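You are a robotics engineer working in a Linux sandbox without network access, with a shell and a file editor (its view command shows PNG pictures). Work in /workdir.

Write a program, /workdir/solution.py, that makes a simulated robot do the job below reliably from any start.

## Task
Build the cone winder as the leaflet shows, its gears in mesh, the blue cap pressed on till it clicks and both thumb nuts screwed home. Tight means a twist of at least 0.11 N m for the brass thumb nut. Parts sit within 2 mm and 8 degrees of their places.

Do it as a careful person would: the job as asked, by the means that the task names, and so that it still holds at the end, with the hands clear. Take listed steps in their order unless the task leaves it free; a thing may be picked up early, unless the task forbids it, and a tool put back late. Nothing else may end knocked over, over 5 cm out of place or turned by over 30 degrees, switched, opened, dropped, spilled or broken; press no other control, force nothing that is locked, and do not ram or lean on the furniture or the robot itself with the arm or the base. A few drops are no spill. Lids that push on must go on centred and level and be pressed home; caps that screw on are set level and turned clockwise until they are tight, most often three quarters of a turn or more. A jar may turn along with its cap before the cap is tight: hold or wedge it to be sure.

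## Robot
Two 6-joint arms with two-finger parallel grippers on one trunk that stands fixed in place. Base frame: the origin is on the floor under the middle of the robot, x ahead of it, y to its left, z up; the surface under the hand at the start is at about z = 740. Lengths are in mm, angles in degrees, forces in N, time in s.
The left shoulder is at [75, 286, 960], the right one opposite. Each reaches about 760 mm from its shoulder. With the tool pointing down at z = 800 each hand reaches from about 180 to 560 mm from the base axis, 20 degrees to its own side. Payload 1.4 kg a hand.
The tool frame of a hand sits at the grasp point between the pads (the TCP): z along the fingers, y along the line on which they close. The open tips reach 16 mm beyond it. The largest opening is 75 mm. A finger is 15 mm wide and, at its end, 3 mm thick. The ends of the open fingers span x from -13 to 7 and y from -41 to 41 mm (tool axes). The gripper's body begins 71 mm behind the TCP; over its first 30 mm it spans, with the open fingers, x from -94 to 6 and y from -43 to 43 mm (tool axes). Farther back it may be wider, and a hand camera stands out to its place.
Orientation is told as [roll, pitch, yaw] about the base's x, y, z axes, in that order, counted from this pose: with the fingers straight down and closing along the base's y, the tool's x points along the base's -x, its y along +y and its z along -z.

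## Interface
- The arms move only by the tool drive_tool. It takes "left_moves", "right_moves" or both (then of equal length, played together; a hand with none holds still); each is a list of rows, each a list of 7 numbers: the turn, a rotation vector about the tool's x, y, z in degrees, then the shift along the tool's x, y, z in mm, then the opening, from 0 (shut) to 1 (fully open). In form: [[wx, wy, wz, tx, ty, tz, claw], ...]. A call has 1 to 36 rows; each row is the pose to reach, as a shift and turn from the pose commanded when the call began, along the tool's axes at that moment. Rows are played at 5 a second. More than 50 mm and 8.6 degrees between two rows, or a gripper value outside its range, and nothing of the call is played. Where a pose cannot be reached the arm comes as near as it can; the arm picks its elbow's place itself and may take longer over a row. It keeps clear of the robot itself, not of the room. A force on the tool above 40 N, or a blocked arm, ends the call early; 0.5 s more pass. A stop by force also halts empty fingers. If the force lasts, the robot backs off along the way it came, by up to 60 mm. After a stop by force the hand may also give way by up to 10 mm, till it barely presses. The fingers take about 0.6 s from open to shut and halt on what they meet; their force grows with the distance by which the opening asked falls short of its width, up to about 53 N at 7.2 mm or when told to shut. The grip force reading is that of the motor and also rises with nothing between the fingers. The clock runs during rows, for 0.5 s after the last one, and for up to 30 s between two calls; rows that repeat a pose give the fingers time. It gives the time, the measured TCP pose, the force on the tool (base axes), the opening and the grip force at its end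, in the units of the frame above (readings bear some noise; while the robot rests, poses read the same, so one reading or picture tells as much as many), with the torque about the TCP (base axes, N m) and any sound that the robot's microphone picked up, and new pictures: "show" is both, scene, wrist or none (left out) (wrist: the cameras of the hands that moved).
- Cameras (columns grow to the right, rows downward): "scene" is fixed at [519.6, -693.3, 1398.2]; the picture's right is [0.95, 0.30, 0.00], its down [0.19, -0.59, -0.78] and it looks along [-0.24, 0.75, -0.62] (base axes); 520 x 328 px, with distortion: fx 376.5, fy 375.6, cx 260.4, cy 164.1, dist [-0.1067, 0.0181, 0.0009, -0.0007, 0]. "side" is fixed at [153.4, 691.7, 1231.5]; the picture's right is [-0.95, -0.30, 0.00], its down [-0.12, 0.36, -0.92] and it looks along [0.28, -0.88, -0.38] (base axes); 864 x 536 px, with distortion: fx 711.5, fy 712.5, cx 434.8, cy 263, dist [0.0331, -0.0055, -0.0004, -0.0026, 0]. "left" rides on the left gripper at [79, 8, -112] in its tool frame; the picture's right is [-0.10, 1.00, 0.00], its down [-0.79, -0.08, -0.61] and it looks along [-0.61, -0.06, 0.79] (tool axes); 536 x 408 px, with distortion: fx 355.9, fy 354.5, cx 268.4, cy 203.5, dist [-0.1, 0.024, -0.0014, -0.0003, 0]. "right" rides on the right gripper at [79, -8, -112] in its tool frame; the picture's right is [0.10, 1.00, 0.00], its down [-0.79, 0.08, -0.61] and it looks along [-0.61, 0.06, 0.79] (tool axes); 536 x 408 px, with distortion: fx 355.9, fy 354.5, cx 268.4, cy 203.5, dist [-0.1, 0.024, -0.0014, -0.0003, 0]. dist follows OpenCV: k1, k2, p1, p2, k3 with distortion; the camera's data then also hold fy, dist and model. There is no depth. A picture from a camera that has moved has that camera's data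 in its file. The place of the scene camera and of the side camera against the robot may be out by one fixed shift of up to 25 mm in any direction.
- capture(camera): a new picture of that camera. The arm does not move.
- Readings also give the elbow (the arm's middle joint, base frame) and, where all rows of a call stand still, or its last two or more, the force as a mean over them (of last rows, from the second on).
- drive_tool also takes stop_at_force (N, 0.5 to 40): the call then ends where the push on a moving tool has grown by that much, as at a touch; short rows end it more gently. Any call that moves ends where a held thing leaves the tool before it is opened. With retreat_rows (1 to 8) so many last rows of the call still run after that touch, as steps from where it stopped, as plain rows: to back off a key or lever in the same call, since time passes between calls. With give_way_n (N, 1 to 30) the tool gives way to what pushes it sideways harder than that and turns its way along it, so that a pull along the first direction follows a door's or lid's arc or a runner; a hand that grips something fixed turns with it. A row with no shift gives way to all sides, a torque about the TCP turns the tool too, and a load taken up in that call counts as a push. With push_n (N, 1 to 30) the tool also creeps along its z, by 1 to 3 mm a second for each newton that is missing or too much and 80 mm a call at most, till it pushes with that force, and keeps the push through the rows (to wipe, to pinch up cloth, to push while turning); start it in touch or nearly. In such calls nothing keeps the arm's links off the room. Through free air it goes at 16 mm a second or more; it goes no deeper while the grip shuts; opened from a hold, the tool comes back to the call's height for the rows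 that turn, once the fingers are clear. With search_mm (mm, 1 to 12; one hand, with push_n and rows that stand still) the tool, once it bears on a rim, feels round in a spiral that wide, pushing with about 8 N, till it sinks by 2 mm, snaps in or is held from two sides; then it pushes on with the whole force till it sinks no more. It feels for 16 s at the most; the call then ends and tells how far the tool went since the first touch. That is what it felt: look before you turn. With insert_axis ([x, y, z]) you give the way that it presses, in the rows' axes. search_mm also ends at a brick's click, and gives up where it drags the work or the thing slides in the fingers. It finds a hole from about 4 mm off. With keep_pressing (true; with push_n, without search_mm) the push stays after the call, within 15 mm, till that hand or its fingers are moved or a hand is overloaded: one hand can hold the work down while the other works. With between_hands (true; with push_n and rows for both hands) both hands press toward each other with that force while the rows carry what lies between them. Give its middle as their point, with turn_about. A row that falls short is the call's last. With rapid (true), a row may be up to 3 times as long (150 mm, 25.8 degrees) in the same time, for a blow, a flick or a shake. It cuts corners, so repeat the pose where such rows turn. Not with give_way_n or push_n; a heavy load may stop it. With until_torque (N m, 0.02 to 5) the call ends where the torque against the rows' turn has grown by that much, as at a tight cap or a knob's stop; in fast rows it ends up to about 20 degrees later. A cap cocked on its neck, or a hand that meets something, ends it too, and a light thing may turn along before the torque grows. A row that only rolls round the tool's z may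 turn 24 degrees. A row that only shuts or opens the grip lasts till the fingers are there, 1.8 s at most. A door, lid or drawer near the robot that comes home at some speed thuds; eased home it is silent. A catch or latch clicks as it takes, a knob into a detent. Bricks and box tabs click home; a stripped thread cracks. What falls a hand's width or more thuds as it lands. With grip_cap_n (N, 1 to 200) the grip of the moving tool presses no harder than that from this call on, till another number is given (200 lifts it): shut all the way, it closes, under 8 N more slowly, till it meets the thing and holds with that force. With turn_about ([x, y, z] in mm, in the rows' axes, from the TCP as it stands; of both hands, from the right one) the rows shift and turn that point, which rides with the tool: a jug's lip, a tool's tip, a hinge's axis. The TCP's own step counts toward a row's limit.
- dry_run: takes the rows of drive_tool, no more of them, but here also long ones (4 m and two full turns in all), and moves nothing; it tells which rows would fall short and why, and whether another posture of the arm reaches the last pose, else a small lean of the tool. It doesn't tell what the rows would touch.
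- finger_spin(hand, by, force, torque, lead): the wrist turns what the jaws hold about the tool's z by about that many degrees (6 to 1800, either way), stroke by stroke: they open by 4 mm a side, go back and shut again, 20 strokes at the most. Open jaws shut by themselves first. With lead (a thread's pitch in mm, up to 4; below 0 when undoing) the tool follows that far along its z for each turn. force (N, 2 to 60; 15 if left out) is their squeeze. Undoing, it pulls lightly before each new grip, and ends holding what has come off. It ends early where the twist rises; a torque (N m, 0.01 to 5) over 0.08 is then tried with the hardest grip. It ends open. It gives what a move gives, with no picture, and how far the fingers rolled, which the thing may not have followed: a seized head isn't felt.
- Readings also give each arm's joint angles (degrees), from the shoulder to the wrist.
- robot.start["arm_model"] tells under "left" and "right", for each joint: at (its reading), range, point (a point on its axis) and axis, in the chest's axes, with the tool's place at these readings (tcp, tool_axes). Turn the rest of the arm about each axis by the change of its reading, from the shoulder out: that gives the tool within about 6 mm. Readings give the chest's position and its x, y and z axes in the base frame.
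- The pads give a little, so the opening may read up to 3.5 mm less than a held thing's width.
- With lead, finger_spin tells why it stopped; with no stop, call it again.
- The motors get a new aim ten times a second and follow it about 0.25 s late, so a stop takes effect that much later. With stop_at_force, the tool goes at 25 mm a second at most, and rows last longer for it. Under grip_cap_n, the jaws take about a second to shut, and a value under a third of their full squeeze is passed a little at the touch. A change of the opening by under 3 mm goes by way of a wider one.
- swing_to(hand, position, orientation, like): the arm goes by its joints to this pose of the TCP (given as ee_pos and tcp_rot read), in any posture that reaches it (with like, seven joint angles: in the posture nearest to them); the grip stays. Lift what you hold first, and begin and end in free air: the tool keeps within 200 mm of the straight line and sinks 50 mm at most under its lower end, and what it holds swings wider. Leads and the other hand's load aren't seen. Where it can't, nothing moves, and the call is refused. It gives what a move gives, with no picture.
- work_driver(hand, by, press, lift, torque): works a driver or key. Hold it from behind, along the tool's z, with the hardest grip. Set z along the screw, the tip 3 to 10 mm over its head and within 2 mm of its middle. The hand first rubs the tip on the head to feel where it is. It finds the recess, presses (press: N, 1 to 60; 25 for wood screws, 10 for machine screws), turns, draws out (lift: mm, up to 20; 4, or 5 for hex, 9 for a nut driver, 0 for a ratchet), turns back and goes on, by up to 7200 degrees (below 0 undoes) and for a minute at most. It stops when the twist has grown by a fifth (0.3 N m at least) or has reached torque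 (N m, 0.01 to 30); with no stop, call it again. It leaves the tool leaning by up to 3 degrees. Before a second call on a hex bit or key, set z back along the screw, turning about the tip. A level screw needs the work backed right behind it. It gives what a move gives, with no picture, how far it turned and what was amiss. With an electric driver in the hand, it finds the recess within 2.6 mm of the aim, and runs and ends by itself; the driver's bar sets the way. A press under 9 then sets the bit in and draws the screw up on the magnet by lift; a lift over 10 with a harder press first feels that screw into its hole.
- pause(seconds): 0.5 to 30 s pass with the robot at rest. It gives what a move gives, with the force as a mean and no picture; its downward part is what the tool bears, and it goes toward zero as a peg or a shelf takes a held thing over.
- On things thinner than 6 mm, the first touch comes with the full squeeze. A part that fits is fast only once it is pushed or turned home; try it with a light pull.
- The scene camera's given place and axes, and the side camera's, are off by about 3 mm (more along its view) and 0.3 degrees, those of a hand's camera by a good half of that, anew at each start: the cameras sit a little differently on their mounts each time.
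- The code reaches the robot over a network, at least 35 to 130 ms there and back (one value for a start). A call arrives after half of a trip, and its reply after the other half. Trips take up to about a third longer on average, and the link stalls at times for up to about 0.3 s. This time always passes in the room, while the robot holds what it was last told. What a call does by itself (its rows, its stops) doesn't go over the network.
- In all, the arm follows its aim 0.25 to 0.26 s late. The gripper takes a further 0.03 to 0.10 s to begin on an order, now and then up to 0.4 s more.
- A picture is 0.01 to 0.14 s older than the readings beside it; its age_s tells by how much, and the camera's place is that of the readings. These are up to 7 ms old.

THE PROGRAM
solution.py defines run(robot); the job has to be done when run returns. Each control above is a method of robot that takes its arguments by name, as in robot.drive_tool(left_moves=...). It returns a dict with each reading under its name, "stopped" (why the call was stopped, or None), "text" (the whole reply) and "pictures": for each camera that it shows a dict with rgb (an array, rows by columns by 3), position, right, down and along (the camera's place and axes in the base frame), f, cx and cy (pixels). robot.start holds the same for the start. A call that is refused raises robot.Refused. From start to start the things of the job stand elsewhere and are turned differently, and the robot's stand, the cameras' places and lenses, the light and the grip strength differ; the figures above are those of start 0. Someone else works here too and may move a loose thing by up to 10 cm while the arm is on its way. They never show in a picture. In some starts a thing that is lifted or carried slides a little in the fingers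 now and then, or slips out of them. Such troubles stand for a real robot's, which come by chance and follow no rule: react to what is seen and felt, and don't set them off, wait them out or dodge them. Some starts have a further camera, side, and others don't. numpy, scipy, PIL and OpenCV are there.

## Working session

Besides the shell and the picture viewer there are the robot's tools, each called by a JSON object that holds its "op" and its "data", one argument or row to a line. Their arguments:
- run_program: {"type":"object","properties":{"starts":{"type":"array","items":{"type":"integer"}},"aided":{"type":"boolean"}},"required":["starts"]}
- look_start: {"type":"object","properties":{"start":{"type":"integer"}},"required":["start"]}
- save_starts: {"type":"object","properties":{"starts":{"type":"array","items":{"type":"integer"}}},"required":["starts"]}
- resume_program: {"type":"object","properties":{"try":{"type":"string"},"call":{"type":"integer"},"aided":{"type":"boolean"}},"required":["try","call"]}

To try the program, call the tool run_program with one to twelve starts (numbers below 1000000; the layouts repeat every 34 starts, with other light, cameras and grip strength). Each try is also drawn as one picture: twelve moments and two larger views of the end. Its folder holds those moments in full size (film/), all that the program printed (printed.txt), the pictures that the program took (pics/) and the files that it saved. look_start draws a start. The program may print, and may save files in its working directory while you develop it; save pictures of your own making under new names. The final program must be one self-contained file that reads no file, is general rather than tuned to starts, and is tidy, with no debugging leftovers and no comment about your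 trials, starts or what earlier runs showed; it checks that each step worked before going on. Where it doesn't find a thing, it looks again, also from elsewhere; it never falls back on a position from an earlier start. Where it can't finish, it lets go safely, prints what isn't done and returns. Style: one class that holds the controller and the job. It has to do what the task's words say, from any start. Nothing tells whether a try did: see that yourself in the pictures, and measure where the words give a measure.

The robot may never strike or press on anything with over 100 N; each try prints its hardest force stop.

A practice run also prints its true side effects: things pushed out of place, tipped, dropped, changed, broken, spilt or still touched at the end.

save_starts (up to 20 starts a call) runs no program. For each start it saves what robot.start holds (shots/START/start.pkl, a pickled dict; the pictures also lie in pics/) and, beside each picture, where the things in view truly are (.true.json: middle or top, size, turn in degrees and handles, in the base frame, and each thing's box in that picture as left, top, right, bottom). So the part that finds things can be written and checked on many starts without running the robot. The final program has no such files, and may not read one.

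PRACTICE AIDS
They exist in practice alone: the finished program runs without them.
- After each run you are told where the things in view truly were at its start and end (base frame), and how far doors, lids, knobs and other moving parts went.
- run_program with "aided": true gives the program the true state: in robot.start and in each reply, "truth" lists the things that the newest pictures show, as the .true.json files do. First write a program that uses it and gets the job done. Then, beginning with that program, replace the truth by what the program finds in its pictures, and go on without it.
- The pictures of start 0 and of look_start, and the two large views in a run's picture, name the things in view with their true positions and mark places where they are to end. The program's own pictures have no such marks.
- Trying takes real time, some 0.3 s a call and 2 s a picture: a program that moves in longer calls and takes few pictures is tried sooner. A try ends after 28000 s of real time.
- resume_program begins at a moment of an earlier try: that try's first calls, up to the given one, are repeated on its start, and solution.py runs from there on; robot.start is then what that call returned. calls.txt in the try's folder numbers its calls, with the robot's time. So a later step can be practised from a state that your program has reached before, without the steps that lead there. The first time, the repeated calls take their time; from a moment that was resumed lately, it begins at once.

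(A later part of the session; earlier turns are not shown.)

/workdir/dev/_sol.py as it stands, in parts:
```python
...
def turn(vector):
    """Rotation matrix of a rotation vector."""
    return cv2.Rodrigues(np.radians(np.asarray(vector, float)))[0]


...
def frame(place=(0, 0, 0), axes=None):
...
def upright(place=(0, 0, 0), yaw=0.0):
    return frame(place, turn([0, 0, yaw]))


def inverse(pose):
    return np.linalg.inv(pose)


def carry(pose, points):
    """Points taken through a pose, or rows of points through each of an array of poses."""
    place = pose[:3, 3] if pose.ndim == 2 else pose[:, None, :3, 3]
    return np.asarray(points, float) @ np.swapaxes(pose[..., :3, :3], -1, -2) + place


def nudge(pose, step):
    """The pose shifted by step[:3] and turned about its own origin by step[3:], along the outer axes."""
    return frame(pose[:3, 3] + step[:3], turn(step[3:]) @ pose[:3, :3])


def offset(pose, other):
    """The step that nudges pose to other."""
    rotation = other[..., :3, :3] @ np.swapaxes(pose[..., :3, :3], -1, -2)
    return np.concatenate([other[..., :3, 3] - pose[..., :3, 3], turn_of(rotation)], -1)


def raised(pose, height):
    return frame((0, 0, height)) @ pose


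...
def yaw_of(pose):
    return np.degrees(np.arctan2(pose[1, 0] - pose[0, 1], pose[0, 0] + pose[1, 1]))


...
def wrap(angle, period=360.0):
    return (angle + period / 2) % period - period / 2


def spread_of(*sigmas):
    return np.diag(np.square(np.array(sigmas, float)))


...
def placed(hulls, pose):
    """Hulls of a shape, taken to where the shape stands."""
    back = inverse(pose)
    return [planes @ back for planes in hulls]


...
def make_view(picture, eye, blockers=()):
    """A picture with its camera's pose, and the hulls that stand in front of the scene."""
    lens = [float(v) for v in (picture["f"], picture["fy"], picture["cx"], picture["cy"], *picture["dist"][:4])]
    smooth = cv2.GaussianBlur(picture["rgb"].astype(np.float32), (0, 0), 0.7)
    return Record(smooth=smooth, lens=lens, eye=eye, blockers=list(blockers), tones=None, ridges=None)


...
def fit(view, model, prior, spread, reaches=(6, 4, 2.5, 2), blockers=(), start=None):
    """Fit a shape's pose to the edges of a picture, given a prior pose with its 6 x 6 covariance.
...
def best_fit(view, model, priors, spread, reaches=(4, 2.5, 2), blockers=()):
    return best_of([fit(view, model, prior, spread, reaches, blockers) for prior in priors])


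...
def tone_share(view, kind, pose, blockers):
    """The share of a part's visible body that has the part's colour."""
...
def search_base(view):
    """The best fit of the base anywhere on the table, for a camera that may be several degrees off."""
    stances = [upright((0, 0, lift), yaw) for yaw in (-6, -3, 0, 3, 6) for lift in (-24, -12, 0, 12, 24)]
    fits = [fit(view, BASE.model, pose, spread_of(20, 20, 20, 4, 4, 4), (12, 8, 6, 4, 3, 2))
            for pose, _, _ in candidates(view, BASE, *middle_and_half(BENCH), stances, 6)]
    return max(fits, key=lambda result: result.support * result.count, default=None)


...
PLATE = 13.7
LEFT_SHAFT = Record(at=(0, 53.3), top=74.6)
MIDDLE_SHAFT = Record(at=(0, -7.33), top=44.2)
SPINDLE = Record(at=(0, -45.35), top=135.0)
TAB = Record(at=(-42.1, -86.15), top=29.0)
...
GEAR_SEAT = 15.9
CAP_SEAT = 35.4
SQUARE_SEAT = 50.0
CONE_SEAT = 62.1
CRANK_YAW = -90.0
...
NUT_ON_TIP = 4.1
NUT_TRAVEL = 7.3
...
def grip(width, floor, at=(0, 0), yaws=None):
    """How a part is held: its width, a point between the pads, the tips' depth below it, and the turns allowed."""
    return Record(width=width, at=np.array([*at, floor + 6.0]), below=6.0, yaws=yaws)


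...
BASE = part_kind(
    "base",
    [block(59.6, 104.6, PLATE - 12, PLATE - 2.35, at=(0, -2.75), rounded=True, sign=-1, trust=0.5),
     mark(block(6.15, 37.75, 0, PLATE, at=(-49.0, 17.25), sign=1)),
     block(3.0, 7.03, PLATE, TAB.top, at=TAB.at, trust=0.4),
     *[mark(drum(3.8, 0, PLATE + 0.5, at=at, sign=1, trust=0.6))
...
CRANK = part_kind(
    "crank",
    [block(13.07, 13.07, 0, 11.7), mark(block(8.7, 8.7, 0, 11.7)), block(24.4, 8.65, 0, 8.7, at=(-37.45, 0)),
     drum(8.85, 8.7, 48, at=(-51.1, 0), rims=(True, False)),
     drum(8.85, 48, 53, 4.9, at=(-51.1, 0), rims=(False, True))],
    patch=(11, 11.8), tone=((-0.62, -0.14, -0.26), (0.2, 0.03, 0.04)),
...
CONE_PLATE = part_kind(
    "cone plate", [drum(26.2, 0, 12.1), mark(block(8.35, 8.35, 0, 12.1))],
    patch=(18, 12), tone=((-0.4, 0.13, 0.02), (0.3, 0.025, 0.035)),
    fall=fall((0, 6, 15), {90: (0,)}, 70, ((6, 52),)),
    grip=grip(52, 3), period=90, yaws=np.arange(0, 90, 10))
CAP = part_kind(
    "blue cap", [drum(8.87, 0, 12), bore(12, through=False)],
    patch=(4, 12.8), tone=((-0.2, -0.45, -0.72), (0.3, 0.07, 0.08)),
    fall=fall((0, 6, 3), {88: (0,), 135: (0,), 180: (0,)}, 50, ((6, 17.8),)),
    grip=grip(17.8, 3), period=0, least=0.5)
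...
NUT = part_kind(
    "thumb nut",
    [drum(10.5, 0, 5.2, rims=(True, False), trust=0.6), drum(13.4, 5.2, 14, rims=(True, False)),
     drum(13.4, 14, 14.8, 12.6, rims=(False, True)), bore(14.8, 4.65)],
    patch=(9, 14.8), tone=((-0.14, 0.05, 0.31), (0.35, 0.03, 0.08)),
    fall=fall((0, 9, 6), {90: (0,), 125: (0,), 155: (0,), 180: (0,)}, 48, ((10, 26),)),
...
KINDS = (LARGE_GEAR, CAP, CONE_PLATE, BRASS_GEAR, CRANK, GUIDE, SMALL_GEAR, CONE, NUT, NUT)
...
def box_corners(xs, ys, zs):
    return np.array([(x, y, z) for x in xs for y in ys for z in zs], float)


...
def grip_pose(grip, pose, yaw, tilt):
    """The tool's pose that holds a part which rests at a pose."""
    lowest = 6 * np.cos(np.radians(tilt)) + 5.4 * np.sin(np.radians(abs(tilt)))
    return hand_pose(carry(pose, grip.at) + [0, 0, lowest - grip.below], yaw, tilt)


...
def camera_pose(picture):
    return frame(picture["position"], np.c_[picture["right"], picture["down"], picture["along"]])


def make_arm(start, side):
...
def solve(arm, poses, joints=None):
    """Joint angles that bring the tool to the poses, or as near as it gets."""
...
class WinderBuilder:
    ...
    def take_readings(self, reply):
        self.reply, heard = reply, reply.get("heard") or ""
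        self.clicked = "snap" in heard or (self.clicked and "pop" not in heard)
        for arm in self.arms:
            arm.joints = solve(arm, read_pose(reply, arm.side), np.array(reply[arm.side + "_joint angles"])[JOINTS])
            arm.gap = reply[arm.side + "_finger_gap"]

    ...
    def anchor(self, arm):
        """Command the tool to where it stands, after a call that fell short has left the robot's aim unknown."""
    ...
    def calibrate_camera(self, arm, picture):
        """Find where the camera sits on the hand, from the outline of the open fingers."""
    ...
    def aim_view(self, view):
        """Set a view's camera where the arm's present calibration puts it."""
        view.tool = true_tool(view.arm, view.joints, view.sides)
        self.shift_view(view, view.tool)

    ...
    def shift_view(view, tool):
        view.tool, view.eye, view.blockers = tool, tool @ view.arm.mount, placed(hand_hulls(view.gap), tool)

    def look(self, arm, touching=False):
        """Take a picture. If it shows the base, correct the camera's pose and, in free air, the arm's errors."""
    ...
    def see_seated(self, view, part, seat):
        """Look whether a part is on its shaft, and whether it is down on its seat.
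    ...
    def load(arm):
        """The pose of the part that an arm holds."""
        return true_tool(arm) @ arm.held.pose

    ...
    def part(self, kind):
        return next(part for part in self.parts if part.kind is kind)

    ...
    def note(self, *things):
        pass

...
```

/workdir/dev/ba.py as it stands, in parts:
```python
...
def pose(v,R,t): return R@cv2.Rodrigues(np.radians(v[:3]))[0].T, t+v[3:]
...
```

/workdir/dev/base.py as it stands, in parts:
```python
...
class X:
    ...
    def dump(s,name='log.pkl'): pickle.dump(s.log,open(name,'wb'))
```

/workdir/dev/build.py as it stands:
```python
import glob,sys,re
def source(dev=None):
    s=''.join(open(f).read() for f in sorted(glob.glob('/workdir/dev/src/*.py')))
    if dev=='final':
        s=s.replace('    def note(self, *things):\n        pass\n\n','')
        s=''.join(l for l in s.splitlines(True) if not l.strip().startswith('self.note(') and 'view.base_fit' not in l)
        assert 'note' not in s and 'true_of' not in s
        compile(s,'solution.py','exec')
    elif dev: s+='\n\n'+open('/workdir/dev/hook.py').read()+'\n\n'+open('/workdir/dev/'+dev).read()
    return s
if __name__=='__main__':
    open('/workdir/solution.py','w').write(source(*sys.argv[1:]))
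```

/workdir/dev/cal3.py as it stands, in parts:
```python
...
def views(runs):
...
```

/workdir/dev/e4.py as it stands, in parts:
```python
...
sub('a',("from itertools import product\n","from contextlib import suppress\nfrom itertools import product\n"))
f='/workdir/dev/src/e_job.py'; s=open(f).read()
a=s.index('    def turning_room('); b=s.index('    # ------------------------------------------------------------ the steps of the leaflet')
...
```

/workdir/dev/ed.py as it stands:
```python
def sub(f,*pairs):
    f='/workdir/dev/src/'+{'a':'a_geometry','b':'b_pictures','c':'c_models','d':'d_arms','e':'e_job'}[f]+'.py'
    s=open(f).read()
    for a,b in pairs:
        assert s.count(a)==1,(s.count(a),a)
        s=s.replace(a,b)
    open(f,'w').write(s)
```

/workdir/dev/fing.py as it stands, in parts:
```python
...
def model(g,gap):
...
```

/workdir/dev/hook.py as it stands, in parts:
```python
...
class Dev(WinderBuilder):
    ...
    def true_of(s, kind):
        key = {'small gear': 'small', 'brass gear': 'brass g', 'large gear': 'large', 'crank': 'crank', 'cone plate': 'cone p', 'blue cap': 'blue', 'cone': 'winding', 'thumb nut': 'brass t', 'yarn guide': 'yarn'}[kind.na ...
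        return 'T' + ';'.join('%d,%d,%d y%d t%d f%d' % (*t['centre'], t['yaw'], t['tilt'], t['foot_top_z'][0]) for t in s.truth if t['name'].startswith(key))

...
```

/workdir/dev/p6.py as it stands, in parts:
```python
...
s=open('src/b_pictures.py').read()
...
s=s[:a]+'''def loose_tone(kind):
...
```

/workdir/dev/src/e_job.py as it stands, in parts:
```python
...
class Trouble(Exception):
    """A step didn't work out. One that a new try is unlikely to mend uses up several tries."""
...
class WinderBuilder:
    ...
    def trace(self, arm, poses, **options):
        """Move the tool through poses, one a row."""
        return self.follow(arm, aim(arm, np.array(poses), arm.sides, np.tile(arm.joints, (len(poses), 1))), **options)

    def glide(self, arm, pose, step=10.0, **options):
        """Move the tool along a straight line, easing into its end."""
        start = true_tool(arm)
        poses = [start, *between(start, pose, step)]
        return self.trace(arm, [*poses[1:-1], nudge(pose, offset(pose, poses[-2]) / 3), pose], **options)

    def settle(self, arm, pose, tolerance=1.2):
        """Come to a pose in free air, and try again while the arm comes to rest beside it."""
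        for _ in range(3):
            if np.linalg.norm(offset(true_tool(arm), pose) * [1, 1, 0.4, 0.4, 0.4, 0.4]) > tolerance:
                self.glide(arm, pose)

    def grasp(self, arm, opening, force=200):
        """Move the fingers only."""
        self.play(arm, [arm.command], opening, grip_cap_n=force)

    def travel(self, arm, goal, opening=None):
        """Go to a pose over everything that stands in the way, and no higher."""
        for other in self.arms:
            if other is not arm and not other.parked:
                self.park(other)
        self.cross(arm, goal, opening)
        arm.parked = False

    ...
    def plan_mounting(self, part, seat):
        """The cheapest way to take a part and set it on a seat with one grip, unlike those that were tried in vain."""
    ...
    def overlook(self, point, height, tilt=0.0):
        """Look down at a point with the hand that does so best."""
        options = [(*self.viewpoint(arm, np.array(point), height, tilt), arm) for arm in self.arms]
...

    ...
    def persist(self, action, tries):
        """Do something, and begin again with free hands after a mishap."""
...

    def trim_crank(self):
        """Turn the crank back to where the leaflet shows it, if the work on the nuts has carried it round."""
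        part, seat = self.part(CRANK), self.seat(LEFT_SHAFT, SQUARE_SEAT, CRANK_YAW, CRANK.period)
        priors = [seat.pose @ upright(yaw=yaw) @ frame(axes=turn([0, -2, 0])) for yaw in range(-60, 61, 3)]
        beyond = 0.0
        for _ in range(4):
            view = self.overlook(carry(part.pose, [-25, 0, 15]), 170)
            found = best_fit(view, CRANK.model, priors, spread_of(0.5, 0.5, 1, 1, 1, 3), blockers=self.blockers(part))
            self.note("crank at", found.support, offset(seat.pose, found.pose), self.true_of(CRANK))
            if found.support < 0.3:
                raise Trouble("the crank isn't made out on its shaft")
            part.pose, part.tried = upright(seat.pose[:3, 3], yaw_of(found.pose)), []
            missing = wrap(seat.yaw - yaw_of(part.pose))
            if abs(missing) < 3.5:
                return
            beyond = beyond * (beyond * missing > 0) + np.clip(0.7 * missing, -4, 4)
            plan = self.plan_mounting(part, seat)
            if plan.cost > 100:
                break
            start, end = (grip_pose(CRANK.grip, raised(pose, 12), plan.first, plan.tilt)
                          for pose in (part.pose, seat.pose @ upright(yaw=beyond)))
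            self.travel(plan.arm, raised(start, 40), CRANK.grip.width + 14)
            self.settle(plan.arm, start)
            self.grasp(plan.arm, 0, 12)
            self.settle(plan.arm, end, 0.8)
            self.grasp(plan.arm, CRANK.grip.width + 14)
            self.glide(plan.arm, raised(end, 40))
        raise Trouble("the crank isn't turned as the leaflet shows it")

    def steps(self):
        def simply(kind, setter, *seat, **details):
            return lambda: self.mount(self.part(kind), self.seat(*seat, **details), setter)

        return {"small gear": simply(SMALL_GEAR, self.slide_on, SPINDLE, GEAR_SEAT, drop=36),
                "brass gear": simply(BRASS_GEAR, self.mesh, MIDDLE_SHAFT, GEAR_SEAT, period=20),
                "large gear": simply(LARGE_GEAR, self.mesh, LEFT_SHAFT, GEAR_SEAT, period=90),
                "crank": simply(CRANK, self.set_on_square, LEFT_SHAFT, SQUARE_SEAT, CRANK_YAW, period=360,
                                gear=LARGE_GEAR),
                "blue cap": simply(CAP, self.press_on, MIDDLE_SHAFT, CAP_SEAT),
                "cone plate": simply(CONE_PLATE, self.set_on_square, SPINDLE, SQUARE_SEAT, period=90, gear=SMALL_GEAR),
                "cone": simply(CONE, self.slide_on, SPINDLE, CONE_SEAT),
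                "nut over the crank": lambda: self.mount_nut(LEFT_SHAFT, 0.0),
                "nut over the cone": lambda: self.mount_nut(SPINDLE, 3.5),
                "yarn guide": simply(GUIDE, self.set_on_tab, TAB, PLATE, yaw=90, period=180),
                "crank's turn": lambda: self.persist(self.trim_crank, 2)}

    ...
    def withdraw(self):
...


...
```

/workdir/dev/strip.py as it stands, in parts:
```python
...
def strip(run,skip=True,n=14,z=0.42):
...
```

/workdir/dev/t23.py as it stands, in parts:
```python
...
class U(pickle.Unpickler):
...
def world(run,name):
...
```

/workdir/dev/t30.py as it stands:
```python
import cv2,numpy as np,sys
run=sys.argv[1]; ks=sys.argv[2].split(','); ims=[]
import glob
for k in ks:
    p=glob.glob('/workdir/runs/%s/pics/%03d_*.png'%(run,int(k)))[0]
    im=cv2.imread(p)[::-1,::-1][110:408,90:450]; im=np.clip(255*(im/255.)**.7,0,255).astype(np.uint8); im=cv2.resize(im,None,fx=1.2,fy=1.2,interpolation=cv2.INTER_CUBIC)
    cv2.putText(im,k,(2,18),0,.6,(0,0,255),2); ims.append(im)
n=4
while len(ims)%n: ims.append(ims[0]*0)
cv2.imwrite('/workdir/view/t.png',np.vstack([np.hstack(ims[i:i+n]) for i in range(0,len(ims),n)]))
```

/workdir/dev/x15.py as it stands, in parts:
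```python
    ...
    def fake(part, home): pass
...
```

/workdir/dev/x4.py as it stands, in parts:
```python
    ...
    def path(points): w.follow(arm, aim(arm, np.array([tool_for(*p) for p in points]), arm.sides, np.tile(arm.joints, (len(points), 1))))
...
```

```bash
cd /workdir/dev; python t30.py 046_start155 236,240,245,251,255,261,272,281 2>&1 | tail -1; sed -n 200,225p ../runs/046_start155/calls.txt | tr '\n' ';'; grep -h "seated thumb" ../runs/03[0-9]_*/log.txt ../runs/04*/log.txt | awk '{print $6}' | sort -n | awk '$1>0.19 && $1<0.56' | tr '\n' ' '
```

```text
200 335.7 s drive_tool;201 336.7 s drive_tool;202 338.8 s drive_tool;203 339.0 s capture;204 347.2 s drive_tool;205 350.4 s drive_tool;206 350.4 s capture;207 351.6 s drive_tool;208 353.0 s drive_tool;209 353.9 s drive_tool;210 354.9 s drive_tool;211 355.0 s capture;212 356.3 s drive_tool;213 357.4 s drive_tool;214 358.4 s drive_tool;215 360.0 s drive_tool;216 362.6 s drive_tool;217 362.7 s capture;218 367.6 s drive_tool;219 369.0 s drive_tool;220 369.0 s capture;221 370.1 s drive_tool;222 372.7 s drive_tool;223 373.7 s drive_tool;224 375.3 s drive_tool;225 378.8 s drive_tool;0.20 0.20 0.20 0.20 0.20 0.20 0.20 0.20 0.21 0.21 0.21 0.21 0.22 0.22 0.25 0.26 0.29 0.33 0.36 0.48 0.49 0.49 0.50 0.50 0.52 0.52 0.53 0.53 0.54 0.54 0.55 
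```

View /workdir/view/t.png

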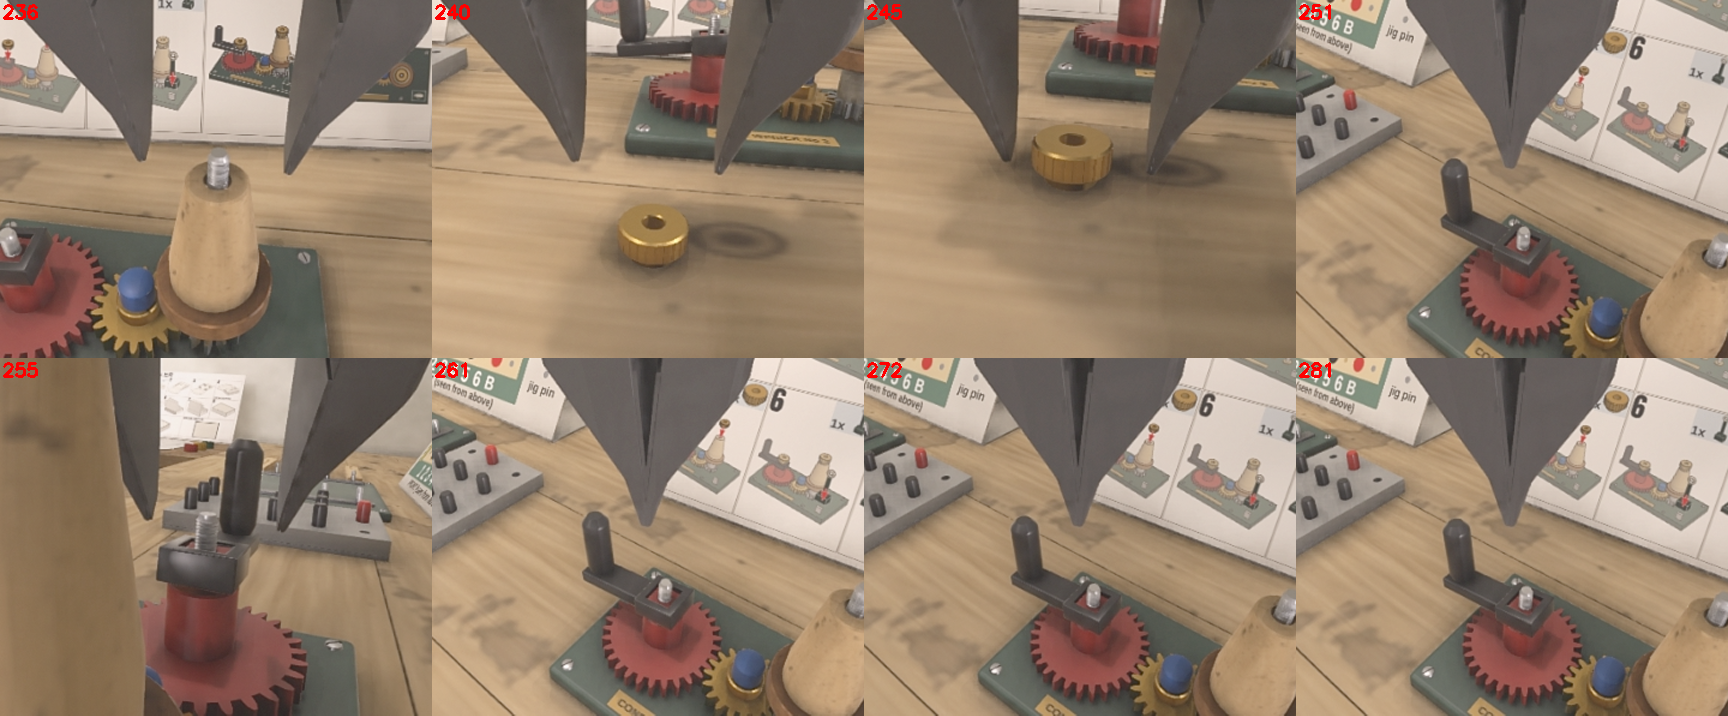

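```bash
cd /workdir/dev; export OMP_NUM_THREADS=1; cat > t31.py <<'E'
from t23 import *
import glob,re,os,json
K={k.name:k for k in KINDS}
seats={'small gear':[(SPINDLE,GEAR_SEAT,0)],'brass gear':[(MIDDLE_SHAFT,GEAR_SEAT,0)],'large gear':[(LEFT_SHAFT,GEAR_SEAT,0)],'crank':[(LEFT_SHAFT,SQUARE_SEAT,-90)],'blue cap':[(MIDDLE_SHAFT,CAP_SEAT,0)],'cone plate':[(SPINDLE,SQUARE_SEAT,0)],'cone':[(SPINDLE,CONE_SEAT,0)],'yarn guide':[(TAB,PLATE,90)],
 'thumb nut':[(LEFT_SHAFT,LEFT_SHAFT.top-NUT_ON_TIP,0),(SPINDLE,SPINDLE.top-NUT_ON_TIP,0)]}
runs=sorted(glob.glob('/workdir/runs/03[3-8]_*')+glob.glob('/workdir/runs/04[0-4]_*'))[int(sys.argv[1])::2]
out=[]
for d in runs:
    if not os.path.exists(d+'/views.pkl'): continue
    V={v['n']:v for v in U(open(d+'/views.pkl','rb')).load()}; log=U(open(d+'/log.pkl','rb')).load()[1]
    step=''
    for l in open(d+'/log.txt'):
        m=re.search(r'\]   look (\d+)',l)
        if m: n=int(m.group(1))
        if 'STEP' in l: step=l
        m=re.search(r'\] seated ([a-z ]+) ([\d.]+) ([\d.]+) \[(.*?)\] (.*)',l)
        if not m or n not in V: continue
        name=m.group(1); kind=K[name]; v=V[n]
        sh,h,yaw=seats[name][-1 if 'over the cone' in step else 0]
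        seat=v['base']@upright((*sh.at,h),yaw); pose=nudge(seat,np.array(m.group(4).split(),float))
        view=make_view(log[v['call']][2]['pictures'][v['side']],v['eye'],v['blockers'])
        bl=placed(BASE.model.hulls,v['base'])+[h for nm,p in v['parts'] if p is not None and not(nm==name and np.linalg.norm(p[:2,3]-seat[:2,3])<5) for h in placed(K[nm].model.hulls,p)]
        T=[np.array(t.split()[0].split(','),float) for t in m.group(5)[1:].split(';') if t.strip()]
        true=any(np.linalg.norm(t[:2]-carry(seat,[-25,0,0] if name=='crank' else [0,0,0])[:2])<8 for t in T) if T else None
        out.append((name,true,float(m.group(2)),round(float(tone_share(view,kind,pose,bl)),2),os.path.basename(d),n))
json.dump(out,open('seat%s.json'%sys.argv[1],'w'))
E
(python t31.py 0 & sleep 3; python t31.py 1; wait); python - <<'E'
import json
R=json.load(open('/workdir/dev/seat0.json'))+json.load(open('/workdir/dev/seat1.json'))
for name in sorted({r[0] for r in R}):
    print(name)
    for t in (True,False,None):
        S=[r for r in R if r[0]==name and r[1] is t]
        if not S: continue
        print('  ',t,len(S),'support %.2f-%.2f'%(min(r[2] for r in S),max(r[2] for r in S)),'tone %.2f-%.2f'%(min(r[3] for r in S),max(r[3] for r in S)),[(r[2],r[3]) for r in S if 0.24<r[2]<0.46])
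E
```

```text
blue cap
   True 21 support 0.60-0.81 tone 0.54-0.96 []
   False 29 support 0.20-0.77 tone 0.00-0.96 [(0.25, 0.01), (0.3, 0.01), (0.3, 0.02), (0.32, 0.0), (0.27, 0.01), (0.37, 0.02), (0.28, 0.02), (0.27, 0.01)]
brass gear
   True 22 support 0.60-0.71 tone 0.35-0.95 []
   False 41 support 0.08-0.73 tone 0.00-0.91 []
cone
   True 22 support 0.51-0.78 tone 0.53-0.96 []
   False 39 support 0.07-0.68 tone 0.00-0.93 [(0.34, 0.0), (0.32, 0.06)]
cone plate
   True 21 support 0.52-0.72 tone 0.06-0.87 []
   False 19 support 0.22-0.70 tone 0.01-0.88 [(0.34, 0.01)]
crank
   True 21 support 0.34-0.65 tone 0.49-0.90 [(0.43, 0.49), (0.34, 0.7)]
   False 31 support 0.15-0.65 tone 0.05-0.93 [(0.4, 0.81)]
large gear
   True 23 support 0.29-0.75 tone 0.67-0.92 [(0.29, 0.84)]
   False 24 support 0.11-0.75 tone 0.01-0.93 [(0.33, 0.87)]
small gear
   True 23 support 0.56-0.67 tone 0.51-0.86 []
   False 33 support 0.10-0.72 tone 0.24-0.72 []
thumb nut
   True 46 support 0.10-0.70 tone 0.09-0.87 [(0.36, 0.73), (0.29, 0.66), (0.33, 0.66)]
   False 75 support 0.14-0.70 tone 0.02-0.89 [(0.26, 0.1), (0.25, 0.06)]
yarn guide
   True 21 support 0.45-0.64 tone 0.61-0.91 [(0.45, 0.87)]
   False 35 support 0.10-0.62 tone 0.66-0.98 [(0.31, 0.95), (0.38, 0.93), (0.34, 0.93), (0.38, 0.94)]
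```

```bash
cd /workdir/dev; export OMP_NUM_THREADS=1; python - <<'E'
from ed import sub
sub('e',('''        The cap and the cone plate need a clearer sighting, as what lies under them looks somewhat like them.
        """
        kind = part.kind
''','''        What lies under a part may have an outline somewhat like it, so a faint sighting needs its colour too.
        """
        kind, blockers = part.kind, self.blockers(part)
'''),
('''lean, lean, 3), blockers=self.blockers(part))
        self.note("seated", kind.name, best.support, best.count, offset(seat.pose, best.pose), self.true_of(kind))
        there = best.support > (0.42 if kind is CAP or kind is CONE_PLATE else 0.28) and best.count > 15
''','''lean, lean, 3), blockers=blockers)
        self.note("seated", kind.name, best.support, best.count, offset(seat.pose, best.pose), self.true_of(kind), tone_share(view, kind, best.pose, blockers))
        there = best.count > 15 and best.support > (0.28 if tone_share(view, kind, best.pose, blockers) > 0.4 else 0.48)
'''))
E
cat > t32.py <<'E'
from t23 import *
import json
from PIL import Image
w=world('040_start127','cone'); w.note=lambda *a:print(*a); w.true_of=lambda k:''
def view(run,k,side,gap):
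    arm=w.arms[side=='left']
    p=json.load(open('/workdir/runs/%s/pics/%03d_%s.json'%(run,k,side))); p['rgb']=np.array(Image.open('/workdir/runs/%s/pics/%03d_%s.png'%(run,k,side)).convert('RGB'))
    j=solve(arm,camera_pose(p)@inverse(arm.given_mount)); v=make_view(p,None); v.arm,v.joints,v.sides,v.gap=arm,j,np.zeros(6),gap; w.aim_view(v)
    r=search_base(v); r=fit(v,BASE.model,r.pose,spread_of(5,5,5,1,1,1),(3,2,2),w.blockers(BASE)); print('base',r.support); v.on_base=True
    w.shift_view(v,w.base@inverse(r.pose)@v.tool); return v
if __name__=='__main__':
  seat=w.seat(LEFT_SHAFT,LEFT_SHAFT.top-NUT_ON_TIP,sinks=NUT_TRAVEL); nut=w.part(NUT)
  for k in (251,261,272,281):
    nut.pose=None; w.see_seated(view('046_start155',k,'right',0),nut,seat); print(k,nut.seated)
E
python t32.py; ls ../runs/040_start127/*.pkl; grep CHECKP ../runs/040_start127/log.txt; grep CHECKP ../runs/040_start123/log.txt;  grep -c . ../runs/046_start153/calls.txt; tail -12 ../runs/046_start153/calls.txt; tail -14 ../runs/046_start148/calls.txt; ls ../shots | tr '\n' ' '
```

```text
base 0.1870396144152702
seated thumb nut 0.08732214066057271 2.8511558857868096 [ 0.1  0.1 -6.9 -0.   0.   0. ]  0.007068966497778459
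251 False
base 0.21603857337057236
seated thumb nut 0.12411386959424178 3.703805648154636 [-0.2  0.1 12.6 -0.   0.  -0. ]  0.0055262678201414865
261 False
base 0.20480273829647708
seated thumb nut 0.07741478258446798 2.4708422630144597 [ 0.   0.1  0.1 -0.   0.  -0. ]  0.005976507659555439
272 False
base 0.19625837678416863
seated thumb nut 0.2868193662540326 13.798521887623199 [-0.1  0.7 -2.8 -0.1 -0.   0. ]  0.09041200890565874
281 False
../runs/040_start127/ck_blue_cap.pkl
../runs/040_start127/ck_brass_gear.pkl
../runs/040_start127/ck_cone.pkl
../runs/040_start127/ck_cone_plate.pkl
../runs/040_start127/ck_crank's_turn.pkl
../runs/040_start127/ck_crank.pkl
../runs/040_start127/ck_large_gear.pkl
../runs/040_start127/ck_nut_over_the_cone.pkl
../runs/040_start127/ck_nut_over_the_crank.pkl
../runs/040_start127/ck_small_gear.pkl
../runs/040_start127/ck_survey.pkl
../runs/040_start127/ck_yarn_guide.pkl
../runs/040_start127/log.pkl
../runs/040_start127/views.pkl
[13 23/47] CHECKPOINT survey
[39 82/99] CHECKPOINT small_gear
[92 182/231] CHECKPOINT brass_gear
[126 229/284] CHECKPOINT large_gear
[157 272/342] CHECKPOINT crank
[191 322/405] CHECKPOINT blue_cap
[221 370/471] CHECKPOINT cone_plate
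[250 412/528] CHECKPOINT cone
[444 735/919] CHECKPOINT nut_over_the_crank
[621 1034/1259] CHECKPOINT nut_over_the_cone
[647 1070/1304] CHECKPOINT yarn_guide
[649 1075/1309] CHECKPOINT crank's_turn
[23 66/78] CHECKPOINT survey
[45 96/112] CHECKPOINT small_gear
[68 128/151] CHECKPOINT brass_gear
[95 167/203] CHECKPOINT large_gear
[124 206/255] CHECKPOINT crank
[147 237/294] CHECKPOINT blue_cap
[177 283/354] CHECKPOINT cone_plate
[201 318/402] CHECKPOINT cone
[349 607/765] CHECKPOINT nut_over_the_crank
515
504 874.6 s drive_tool
505 875.5 s drive_tool
506 877.7 s drive_tool
507 877.8 s capture
508 879.3 s drive_tool
509 885.7 s drive_tool
510 885.7 s capture
511 887.2 s drive_tool
512 888.8 s drive_tool
513 890.2 s drive_tool
514 890.3 s capture
515 894.6 s drive_tool
489 867.8 s drive_tool
490 868.9 s drive_tool
491 869.9 s drive_tool
492 870.8 s drive_tool
493 873.0 s drive_tool
494 873.2 s capture
495 874.7 s drive_tool
496 881.1 s drive_tool
497 881.1 s capture
498 882.6 s drive_tool
499 884.1 s drive_tool
500 885.6 s drive_tool
501 885.6 s capture
502 889.8 s drive_tool
0 1 10 11 12 13 14 15 16 17 18 19 2 20 21 22 23 24 25 26 27 28 29 3 30 31 32 33 4 5 6 7 8 9 
```

```bash
cd /workdir/dev; export OMP_NUM_THREADS=1; python - <<'E'
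import re
p='src/e_job.py'; s=open(p).read()
a=s.index('    def trim_crank(self):'); b=s.index('    def steps(self):')
new='''    def see_crank(self, part, seat):
        """Look how the crank is turned on its shaft."""
        priors = [seat.pose @ upright(yaw=yaw) @ frame(axes=turn([0, -2, 0])) for yaw in range(-180, 180, 3)]
        for height, tilt in ((170, 0), (170, 25), (230, 10)):
            view = self.overlook(carry(part.pose, [-25, 0, 15]), height, tilt)
            found = best_fit(view, CRANK.model, priors, spread_of(0.5, 0.5, 1, 1, 1, 3), blockers=self.blockers(part))
            self.note("crank at", found.support, offset(seat.pose, found.pose), self.true_of(CRANK), self.true_of(NUT))
            if found.support > 0.3:
                part.pose, part.tried = upright(seat.pose[:3, 3], yaw_of(found.pose)), []
                return
        raise Trouble("the crank isn't made out on its shaft")

    def turn_crank(self, part, by):
        """Lead the crank round by its handle, in a light grip, as far toward an angle as one hand can."""
        for angle in (by, by / 2, by / 4):
            plan = self.plan_mounting(part, self.seat(LEFT_SHAFT, SQUARE_SEAT, yaw_of(part.pose) + angle, CRANK.period))
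            self.note("crank plan", angle, plan.arm.side, plan.tilt, plan.first, plan.last, plan.cost)
            if plan.cost < 100:
                break
        else:
            raise Trouble("no hand can turn the crank")
        arm, opening = plan.arm, CRANK.grip.width + 14
        arc = [grip_pose(CRANK.grip, raised(part.pose, 12) @ upright(yaw=yaw), plan.first + yaw, plan.tilt)
               for yaw in np.linspace(0, angle, int(abs(angle) / 5) + 2)]
        self.travel(arm, raised(arc[0], 40), opening)
        self.settle(arm, arc[0])
        self.grasp(arm, 0, 12)
        self.trace(arm, arc[1:], touching=True)
        self.settle(arm, arc[-1], 0.8)
        self.grasp(arm, opening)
        part.pose = part.pose @ upright(yaw=angle)
        self.glide(arm, raised(arc[-1], 40))

    def trim_crank(self):
        """Turn the crank back to where the leaflet shows it, if the work on the nuts has carried it round."""
        part, seat = self.part(CRANK), self.seat(LEFT_SHAFT, SQUARE_SEAT, CRANK_YAW, CRANK.period)
        beyond = 0.0
        for _ in range(7):
            self.see_crank(part, seat)
            missing = wrap(seat.yaw - yaw_of(part.pose))
            if abs(missing) < 3.5:
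                return
            beyond = beyond * (beyond * missing > 0) + np.clip(0.7 * missing, -4, 4) if abs(missing) < 30 else 0.0
            self.turn_crank(part, missing + beyond)
        raise Trouble("the crank isn't turned as the leaflet shows it")

'''
open(p,'w').write(s[:a]+new+s[b:])
E
cat > x22.py <<'E'
RESUME=('040_start127','yarn_guide')
def experiment(w):
    part=w.part(CRANK); nominal=part.pose.copy()
    seat=w.seat(LEFT_SHAFT, SQUARE_SEAT, CRANK_YAW, CRANK.period)
    for total in (-100,-135,-170,-50):
        w.note('INJECT',total)
        for _ in range(4):
            w.see_crank(part,seat)
            left=wrap(seat.yaw+total-yaw_of(part.pose))
            if abs(left)<8: break
            w.turn_crank(part,left)
        w.withdraw()
        part.pose=nominal.copy()
        w.note('TRIM')
        w.persist(w.trim_crank,2)
    w.withdraw()
E
python build.py x22.py; grep -n "yaw_of(self.base)\|self.base = " src/e_job.py; python - <<'E'
import re
s=open('/workdir/dev/t32.py').read()
s=s.replace("r=search_base(v); r=fit(v,BASE.model,r.pose,spread_of(5,5,5,1,1,1),(3,2,2),w.blockers(BASE));","r=max((fit(v,BASE.model,w.base,spread_of(20,20,20,4,4,4),(10,8,6,4,3,2),w.blockers(BASE),nudge(w.base,np.r_[st,0,0,0])) for st in box_corners(range(-24,25,6),range(-24,25,6),[0])),key=lambda r:r.count);")
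open('/workdir/dev/t32.py','w').write(s)
E
python t32.py
```

```text
22:        self.base = None
305:                self.base = self.level_base(view, found.pose)
base 0.16126208887919294
seated thumb nut 0.13666148074695336 4.759965344300378 [-0.1 -0.1 -7.7  0.  -0.   0. ]  0.3557041241164306
251 False
base 0.15311347416346144
seated thumb nut 0.23552703690456642 7.31172396412365 [ 0.1 -0.1 -6.9  0.   0.   0. ]  0.013817772224165553
261 False
base 0.1555080574033206
seated thumb nut 0.13206738833421044 4.318434972682143 [-0.1 -0.1 -7.8  0.  -0.   0. ]  0.3502209925960618
272 False
base 0.14804823626752847
seated thumb nut 0.11748037478803003 4.047251010005742 [-0.1 -0.1 -7.9  0.  -0.   0. ]  0.3549108813684935
281 False
```

{"op": "resume_program", "data": {
  "try": "040_start127",
  "call": 647,
  "aided": true
}}

```text
start 127: the program ran to its end; ended at 1409 s after 186 calls; force stops 0; side effects: none; picture: runs/047_start127/film.png
truly, at the start (base frame, mm): large gear wheel middle [587.0, 165.0, 763.0], turned -91.0 degrees; brass gear wheel middle [591.0, -239.0, 749.0], turned -73.0 degrees; small gear wheel middle [501.0, -168.0, 762.0], turned -95.0 degrees; crank handle middle [474.0, 120.0, 766.0], turned -104.0 degrees; cone plate middle [402.0, -66.0, 746.0], turned -68.0 degrees; winding cone middle [366.0, -189.0, 770.0], turned -118.0 degrees; yarn guide middle [414.0, -260.0, 787.0], turned -88.0 degrees; brass thumb nut middle [416.0, 84.0, 747.0], turned -100.0 degrees; brass thumb nut middle [427.0, 25.0, 747.0], turned -116.0 degrees; blue cap middle [369.0, 115.0, 747.0], turned -84.0 degrees; black peg middle [480.0, 345.0, 761.0], turned -90.0 degrees; black peg middle [480.0, 305.0, 761.0], turned -90.0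 degrees; black peg middle [520.0, 345.0, 761.0], turned -90.0 degrees; black peg middle [480.0, 265.0, 761.0], turned -90.0 degrees; black peg middle [520.0, 305.0, 761.0], turned -90.0 degrees; black peg middle [560.0, 345.0, 761.0], turned -90.0 degrees
truly, at the end (base frame, mm): large gear wheel middle [565.0, 26.0, 779.0], turned -92.0 degrees; brass gear wheel middle [565.0, -35.0, 766.0], turned -23.0 degrees; small gear wheel middle [565.0, -73.0, 778.0], turned -106.0 degrees; crank handle middle [565.0, 51.0, 816.0], turned -91.0 degrees; cone plate middle [565.0, -73.0, 796.0], turned -19.0 degrees; winding cone middle [565.0, -73.0, 832.0], turned -111.0 degrees; yarn guide middle [523.0, -114.0, 801.0], turned -91.0 degrees; brass thumb nut middle [565.0, -73.0, 870.0], turned -89.0 degrees; brass thumb nut middle [565.0, 26.0, 810.0], turned -120.0 degrees; blue cap middle [565.0, -35.0, 782.0], turned -90.0 degrees; black peg middle [480.0, 345.0, 761.0], turned -90.0 degrees; black peg middle [480.0, 305.0, 761.0], turned -90.0 degrees; black peg middle [480.0, 265.0, 761.0], turned -90.0 degrees; black peg middle [520.0, 345.0, 761.0], turned -90.0 degrees; black peg middle [520.0, 305.0, 761.0], turned -90.0 degrees; black peg middle [520.0, 265.0, 761.0], turned -90.0 degrees
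```

```bash
cd /workdir/dev; grep -v "look\|route" ../runs/047_start127/log.txt | cut -c1-220; cat ../runs/047_start127/printed.txt; python - <<'E'
import json
for k in (155,148,153):
    T=json.load(open('/workdir/shots/%d/pics/000_scene.true.json'%(k%34))) if __import__('os').path.exists('/workdir/shots/%d/pics/000_scene.true.json'%(k%34)) else None
    print(k,str(T)[:300])
E
ls ../shots/19 ../shots/19/pics; python -c "
import pickle;b=pickle.load(open('bases.pkl','rb'));print(type(b), b[19] if 19 in b or isinstance(b,list) else list(b)[:3])"
```

```text
[647 1070/0] INJECT -100
[649 1075/7] crank at 0.59 [ 0.2 -0.2  0.1 -2.   0.4  1.3] T565,51,816 y-89 t2 f788 T565,-73,870 y-89 t0 f863;565,26,810 y-120 t0 f803
[649 1075/8] crank plan -101.31 left 45.00 36.00 -65.31 5.19
[663 1103/57] crank at 0.53 [  0.1  -0.1   0.1  -1.6   2.8 -93.1] T590,24,816 y177 t2 f788 T565,-73,870 y-89 t0 f863;565,26,810 y-120 t0 f803
[664 1108/61] TRIM
[666 1112/66] crank at 0.49 [  0.1  -0.    0.2  -1.3   2.7 -93.2] T590,24,816 y177 t2 f788 T565,-73,870 y-89 t0 f863;565,26,810 y-120 t0 f803
[666 1112/67] crank plan 93.20 left 45.00 -60.00 33.20 4.29
[679 1135/113] crank at 0.55 [ 0.1 -0.5 -0.2 -2.2  0.4 -2.3] T566,51,816 y-92 t2 f788 T565,-73,870 y-89 t0 f863;565,26,810 y-120 t0 f803
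[679 1135/113] INJECT -135
[681 1138/118] crank at 0.56 [ 0.1 -0.4 -0.2 -2.3  0.4 -2.3] T566,51,816 y-92 t2 f788 T565,-73,870 y-89 t0 f863;565,26,810 y-120 t0 f803
[681 1138/119] crank plan -132.67 left 30.00 0.00 -132.67 202.55
[681 1138/120] crank plan -66.34 left 40.00 24.00 -42.34 2.79
[693 1159/159] crank at 0.60 [  0.1  -0.4   0.3  -2.3   1.4 -66.1] T588,36,816 y-156 t2 f788 T565,-73,870 y-89 t0 f863;565,26,810 y-120 t0 f803
[693 1159/160] crank plan -68.92 left 45.00 12.00 -56.92 3.71
[706 1181/194] crank at 0.55 [   0.    -0.     0.2   -2.2    3.2 -133.1] T584,9,816 y137 t2 f788 T565,-73,870 y-89 t0 f863;565,26,810 y-120 t0 f803
[707 1186/197] TRIM
[709 1189/202] crank at 0.55 [   0.1    0.     0.4   -1.9    2.8 -133. ] T584,9,816 y137 t2 f788 T565,-73,870 y-89 t0 f863;565,26,810 y-120 t0 f803
[709 1189/203] crank plan 133.03 right 45.00 -6.00 127.03 204.16
[709 1189/204] crank plan 66.51 left 45.00 -54.00 12.51 3.59
[721 1212/238] crank at 0.60 [ -0.   -0.3  -0.1  -1.6   2.1 -68.3] T588,35,816 y-158 t2 f788 T565,-73,870 y-89 t0 f863;565,26,810 y-120 t0 f803
[721 1212/239] crank plan 68.26 left 40.00 -42.00 26.26 2.86
[733 1232/274] crank at 0.57 [ 0.1 -0.4 -0.2 -2.3  0.4 -3.1] T566,51,816 y-93 t2 f788 T565,-73,870 y-89 t0 f863;565,26,810 y-120 t0 f803
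[733 1232/274] INJECT -170
[735 1235/278] crank at 0.55 [ 0.  -0.2 -0.3 -2.3  0.5 -3.1] T566,51,816 y-93 t2 f788 T565,-73,870 y-89 t0 f863;565,26,810 y-120 t0 f803
[735 1235/279] crank plan -166.90 left 30.00 0.00 -166.90 202.90
[735 1235/280] crank plan -83.45 left 45.00 24.00 -59.45 3.62
[749 1259/315] crank at 0.56 [  0.1  -0.2   0.2  -1.9   2.1 -81.6] T590,29,816 y-172 t2 f788 T565,-73,870 y-89 t0 f863;565,26,810 y-120 t0 f803
[749 1259/316] crank plan -88.40 left 45.00 12.00 -76.40 4.77
[761 1281/348] crank at 0.59 [   0.2    0.1    0.1   -2.1    2.3 -166.4] T572,2,816 y103 t2 f788 T565,-73,870 y-89 t0 f863;565,26,810 y-120 t0 f803
[762 1286/351] TRIM
[764 1289/356] crank at 0.60 [   0.2    0.2    0.1   -2.5    2.8 -166.4] T572,2,816 y103 t2 f788 T565,-73,870 y-89 t0 f863;565,26,810 y-120 t0 f803
[764 1289/357] crank plan 166.43 left 40.00 -36.00 130.43 204.87
[764 1289/358] crank plan 83.22 left 45.00 -72.00 11.22 4.38
[776 1313/392] crank at 0.53 [ -0.1  -0.2  -0.1  -1.2   2.8 -87.8] T590,26,816 y-178 t2 f788 T565,-73,870 y-89 t0 f863;565,26,810 y-120 t0 f803
[776 1313/393] crank plan 87.86 left 45.00 -60.00 27.86 3.74
[788 1334/426] crank at 0.54 [ 0.  -0.4 -0.2 -2.1  0.4 -2. ] T566,51,816 y-92 t2 f788 T565,-73,870 y-89 t0 f863;565,26,810 y-120 t0 f803
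[788 1334/426] INJECT -50
[790 1337/429] crank at 0.55 [-0.  -0.4 -0.3 -2.2  0.6 -2.1] T566,51,816 y-92 t2 f788 T565,-73,870 y-89 t0 f863;565,26,810 y-120 t0 f803
[790 1337/430] crank plan -47.90 left 40.00 12.00 -35.90 2.26
[802 1357/459] crank at 0.67 [  0.2  -0.2   0.3  -2.4   2.1 -46.9] T584,43,816 y-136 t2 f788 T565,-73,870 y-89 t0 f863;565,26,810 y-120 t0 f803
[803 1362/462] TRIM
[805 1365/467] crank at 0.67 [  0.2  -0.1   0.3  -2.5   2.  -46.7] T584,43,816 y-136 t2 f788 T565,-73,870 y-89 t0 f863;565,26,810 y-120 t0 f803
[805 1365/468] crank plan 46.75 left 35.00 -36.00 10.75 2.22
[819 1386/495] crank at 0.56 [-0.  -0.6  0.3 -2.3  0.6 -3.9] T566,51,816 y-94 t2 f788 T565,-73,870 y-89 t0 f863;565,26,810 y-120 t0 f803
[819 1386/496] crank plan 6.66 left 30.00 -6.00 0.66 1.30
[832 1405/514] crank at 0.48 [-0.1 -0.8  0.2 -1.3  0.1  0.5] T565,51,816 y-91 t2 f788 T565,-73,870 y-89 t0 f863;565,26,810 y-120 t0 f803
155 {'time_s': 0.0, 'things': [{'name': 'large gear wheel', 'centre': [556.0, 114.0, 763.0], 'size': [80.0, 79.0, 46.0], 'yaw': -126.0, 'tilt': 0, 'foot_top_z': [740.0, 785.0], 'box': [197, 224, 225, 248]}, {'name': 'brass gear wheel', 'centre': [564.0, -271.0, 749.0], 'size': [49.0, 50.0, 19.0], 'yaw':
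148 {'time_s': 0.0, 'things': [{'name': 'large gear wheel', 'centre': [514.0, 160.0, 763.0], 'size': [80.0, 79.0, 46.0], 'yaw': -79.0, 'tilt': 0, 'foot_top_z': [740.0, 785.0], 'box': [145, 203, 176, 230]}, {'name': 'brass gear wheel', 'centre': [543.0, -211.0, 749.0], 'size': [49.0, 50.0, 19.0], 'yaw': 
153 {'time_s': 0.0, 'things': [{'name': 'large gear wheel', 'centre': [480.0, 182.0, 763.0], 'size': [80.0, 79.0, 46.0], 'yaw': -96.0, 'tilt': 0, 'foot_top_z': [740.0, 785.0], 'box': [337, 143, 367, 168]}, {'name': 'brass gear wheel', 'centre': [522.0, -191.0, 749.0], 'size': [49.0, 50.0, 19.0], 'yaw': 
../shots/19:
pics
start.pkl

../shots/19/pics:
000_left.json
000_left.png
000_left.true.json
000_right.json
000_right.png
000_right.true.json
000_scene.json
000_scene.png
000_scene.true.json
000_side.json
000_side.png
000_side.true.json
<class 'dict'> [517.32196081 -78.08888213]
```

```bash
cd /workdir/dev; export OMP_NUM_THREADS=1; python - <<'E'
s=open('/workdir/dev/t32.py').read()
s=s.replace("def view(","""def move(w,xy):
    d=frame((*(np.array(xy)-w.base[:2,3]),0)); w.base=d@w.base
    for p in w.parts: p.pose=d@p.pose if p.seated else None
if __name__=='__main__': move(w,(517.3,-78.1))
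def view(""",1)
open('/workdir/dev/t32.py','w').write(s)
E
python t32.py; python -c "
import pickle;b=pickle.load(open('bases.pkl','rb'));print(b[12],b[17])"
cat > x23.py <<'E'
RESUME=('040_start127','yarn_guide')
def experiment(w):
    import json
    from PIL import Image
    start=pickle.load(open('/workdir/shots/148/start.pkl','rb')); old,parts=w.base,w.parts
    w.arms=[make_arm(start,s) for s in ('right','left')]; w.base=None; poses=[p.pose for p in parts]
    for p in parts: p.pose=None
    for arm in w.arms: w.calibrate_camera(arm,start['pictures'][arm.side])
    class Fake:
        def capture(s,camera):
            f='/workdir/runs/046_start148/pics/%03d_%s'%(s.k,camera); p=json.load(open(f+'.json')); p['rgb']=np.array(Image.open(f+'.png').convert('RGB')); return {'pictures':{camera:p}}
    real=w.robot; fake=Fake(); fake.n=0; w.robot=fake
    for k,i in ((3,0),(7,1),(10,1),(14,0)):
        fake.k=k; w.arms[i].gap=0; w.arms[i].joints=None; v=WinderBuilder.look(w,w.arms[i]); w.note(k,v.on_base,w.base[:3,3])
    w.robot=real
    for p,q in zip(parts,poses): p.pose=w.base@inverse(old)@q
    w.take_readings(w.robot.pause(seconds=0.5))
    for arm in w.arms: arm.parked=True; arm.opening=arm.gap; w.anchor(arm)
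    w.take_readings(w.robot.pause(seconds=0.5))
    w.persist(w.trim_crank,2)
    w.withdraw()
E
python build.py x23.py
```

```text
base 0.42651684550718516
seated thumb nut 0.1591130845322973 9.064587630223363 [-0.4  0.1 -1.3 -0.  -0.  -0. ]  0.36067825632196343
251 False
base 0.86137426695584
seated thumb nut 0.30759009122648606 16.577358999991148 [-0.2  0.6 -3.5 -0.  -0.  -0. ]  0.09040104097092574
261 False
base 0.8473194271984563
seated thumb nut 0.29958363078856837 15.973885339805749 [ 0.6 -0.6 -6.9  0.   0.  -0. ]  0.06760636472735242
272 False
base 0.4145426983641846
seated thumb nut 0.1488478345879932 8.02238551928994 [ 0.3  0.3  5.6 -0.   0.  -0. ]  0.35059650496402905
281 FalseTraceback (most recent call last):
  File "<string>", line 2, in <module>
    import pickle;b=pickle.load(open('bases.pkl','rb'));print(b[12],b[17])
                                                              ~^^^^
KeyError: 12
```

{"op": "save_starts", "data": {
  "starts": [148]
}}

```text
shots/148: start.pkl, pics/000_scene.true.json, pics/000_right.true.json, pics/000_left.true.json, pics/000_side.true.json
```

{"op": "resume_program", "data": {
  "try": "046_start148",
  "call": 502,
  "aided": true
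}}

```text
start 148: the program ran to its end; ended at 932 s after 20 calls; force stops 0; side effects: none; picture: runs/049_start148/film.png
truly, at the start (base frame, mm): large gear wheel middle [514.0, 160.0, 763.0], turned -79.0 degrees; brass gear wheel middle [543.0, -211.0, 749.0], turned -99.0 degrees; small gear wheel middle [472.0, -172.0, 762.0], turned -85.0 degrees; crank handle middle [290.0, 82.0, 766.0], turned -86.0 degrees; cone plate middle [314.0, -58.0, 746.0], turned -114.0 degrees; winding cone middle [348.0, -206.0, 770.0], turned -73.0 degrees; yarn guide middle [451.0, -272.0, 787.0], turned -56.0 degrees; brass thumb nut middle [417.0, 64.0, 747.0], turned -94.0 degrees; brass thumb nut middle [399.0, -6.0, 747.0], turned -99.0 degrees; blue cap middle [369.0, 198.0, 747.0], turned -78.0 degrees; black peg middle [430.0, 345.0, 761.0], turned -90.0 degrees; black peg middle [430.0, 305.0, 761.0], turned -90.0 degrees; black peg middle [470.0, 345.0, 761.0], turned -90.0 degrees; black peg middle [430.0, 265.0, 761.0], turned -90.0 degrees; black peg middle [470.0, 305.0, 761.0], turned -90.0 degrees; black peg middle [510.0, 345.0, 761.0], turned -90.0 degrees
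truly, at the end (base frame, mm): large gear wheel middle [515.0, 26.0, 779.0], turned -94.0 degrees; brass gear wheel middle [515.0, -35.0, 765.0], turned -59.0 degrees; small gear wheel middle [515.0, -73.0, 778.0], turned -111.0 degrees; crank handle middle [516.0, 51.0, 816.0], turned -93.0 degrees; cone plate middle [515.0, -73.0, 796.0], turned -24.0 degrees; winding cone middle [515.0, -73.0, 832.0], turned -97.0 degrees; yarn guide middle [473.0, -113.0, 801.0], turned -91.0 degrees; brass thumb nut middle [515.0, -73.0, 870.0], turned -110.0 degrees; brass thumb nut middle [515.0, 26.0, 810.0], turned -99.0 degrees; blue cap middle [515.0, -35.0, 782.0], turned -120.0 degrees; black peg middle [430.0, 345.0, 761.0], turned -90.0 degrees; black peg middle [430.0, 305.0, 761.0], turned -90.0 degrees; black peg middle [430.0, 265.0, 761.0], turned -90.0 degrees; black peg middle [470.0, 345.0, 761.0], turned -90.0 degrees; black peg middle [470.0, 305.0, 761.0], turned -90.0 degrees; black peg middle [470.0, 265.0, 761.0], turned -90.0 degrees
```

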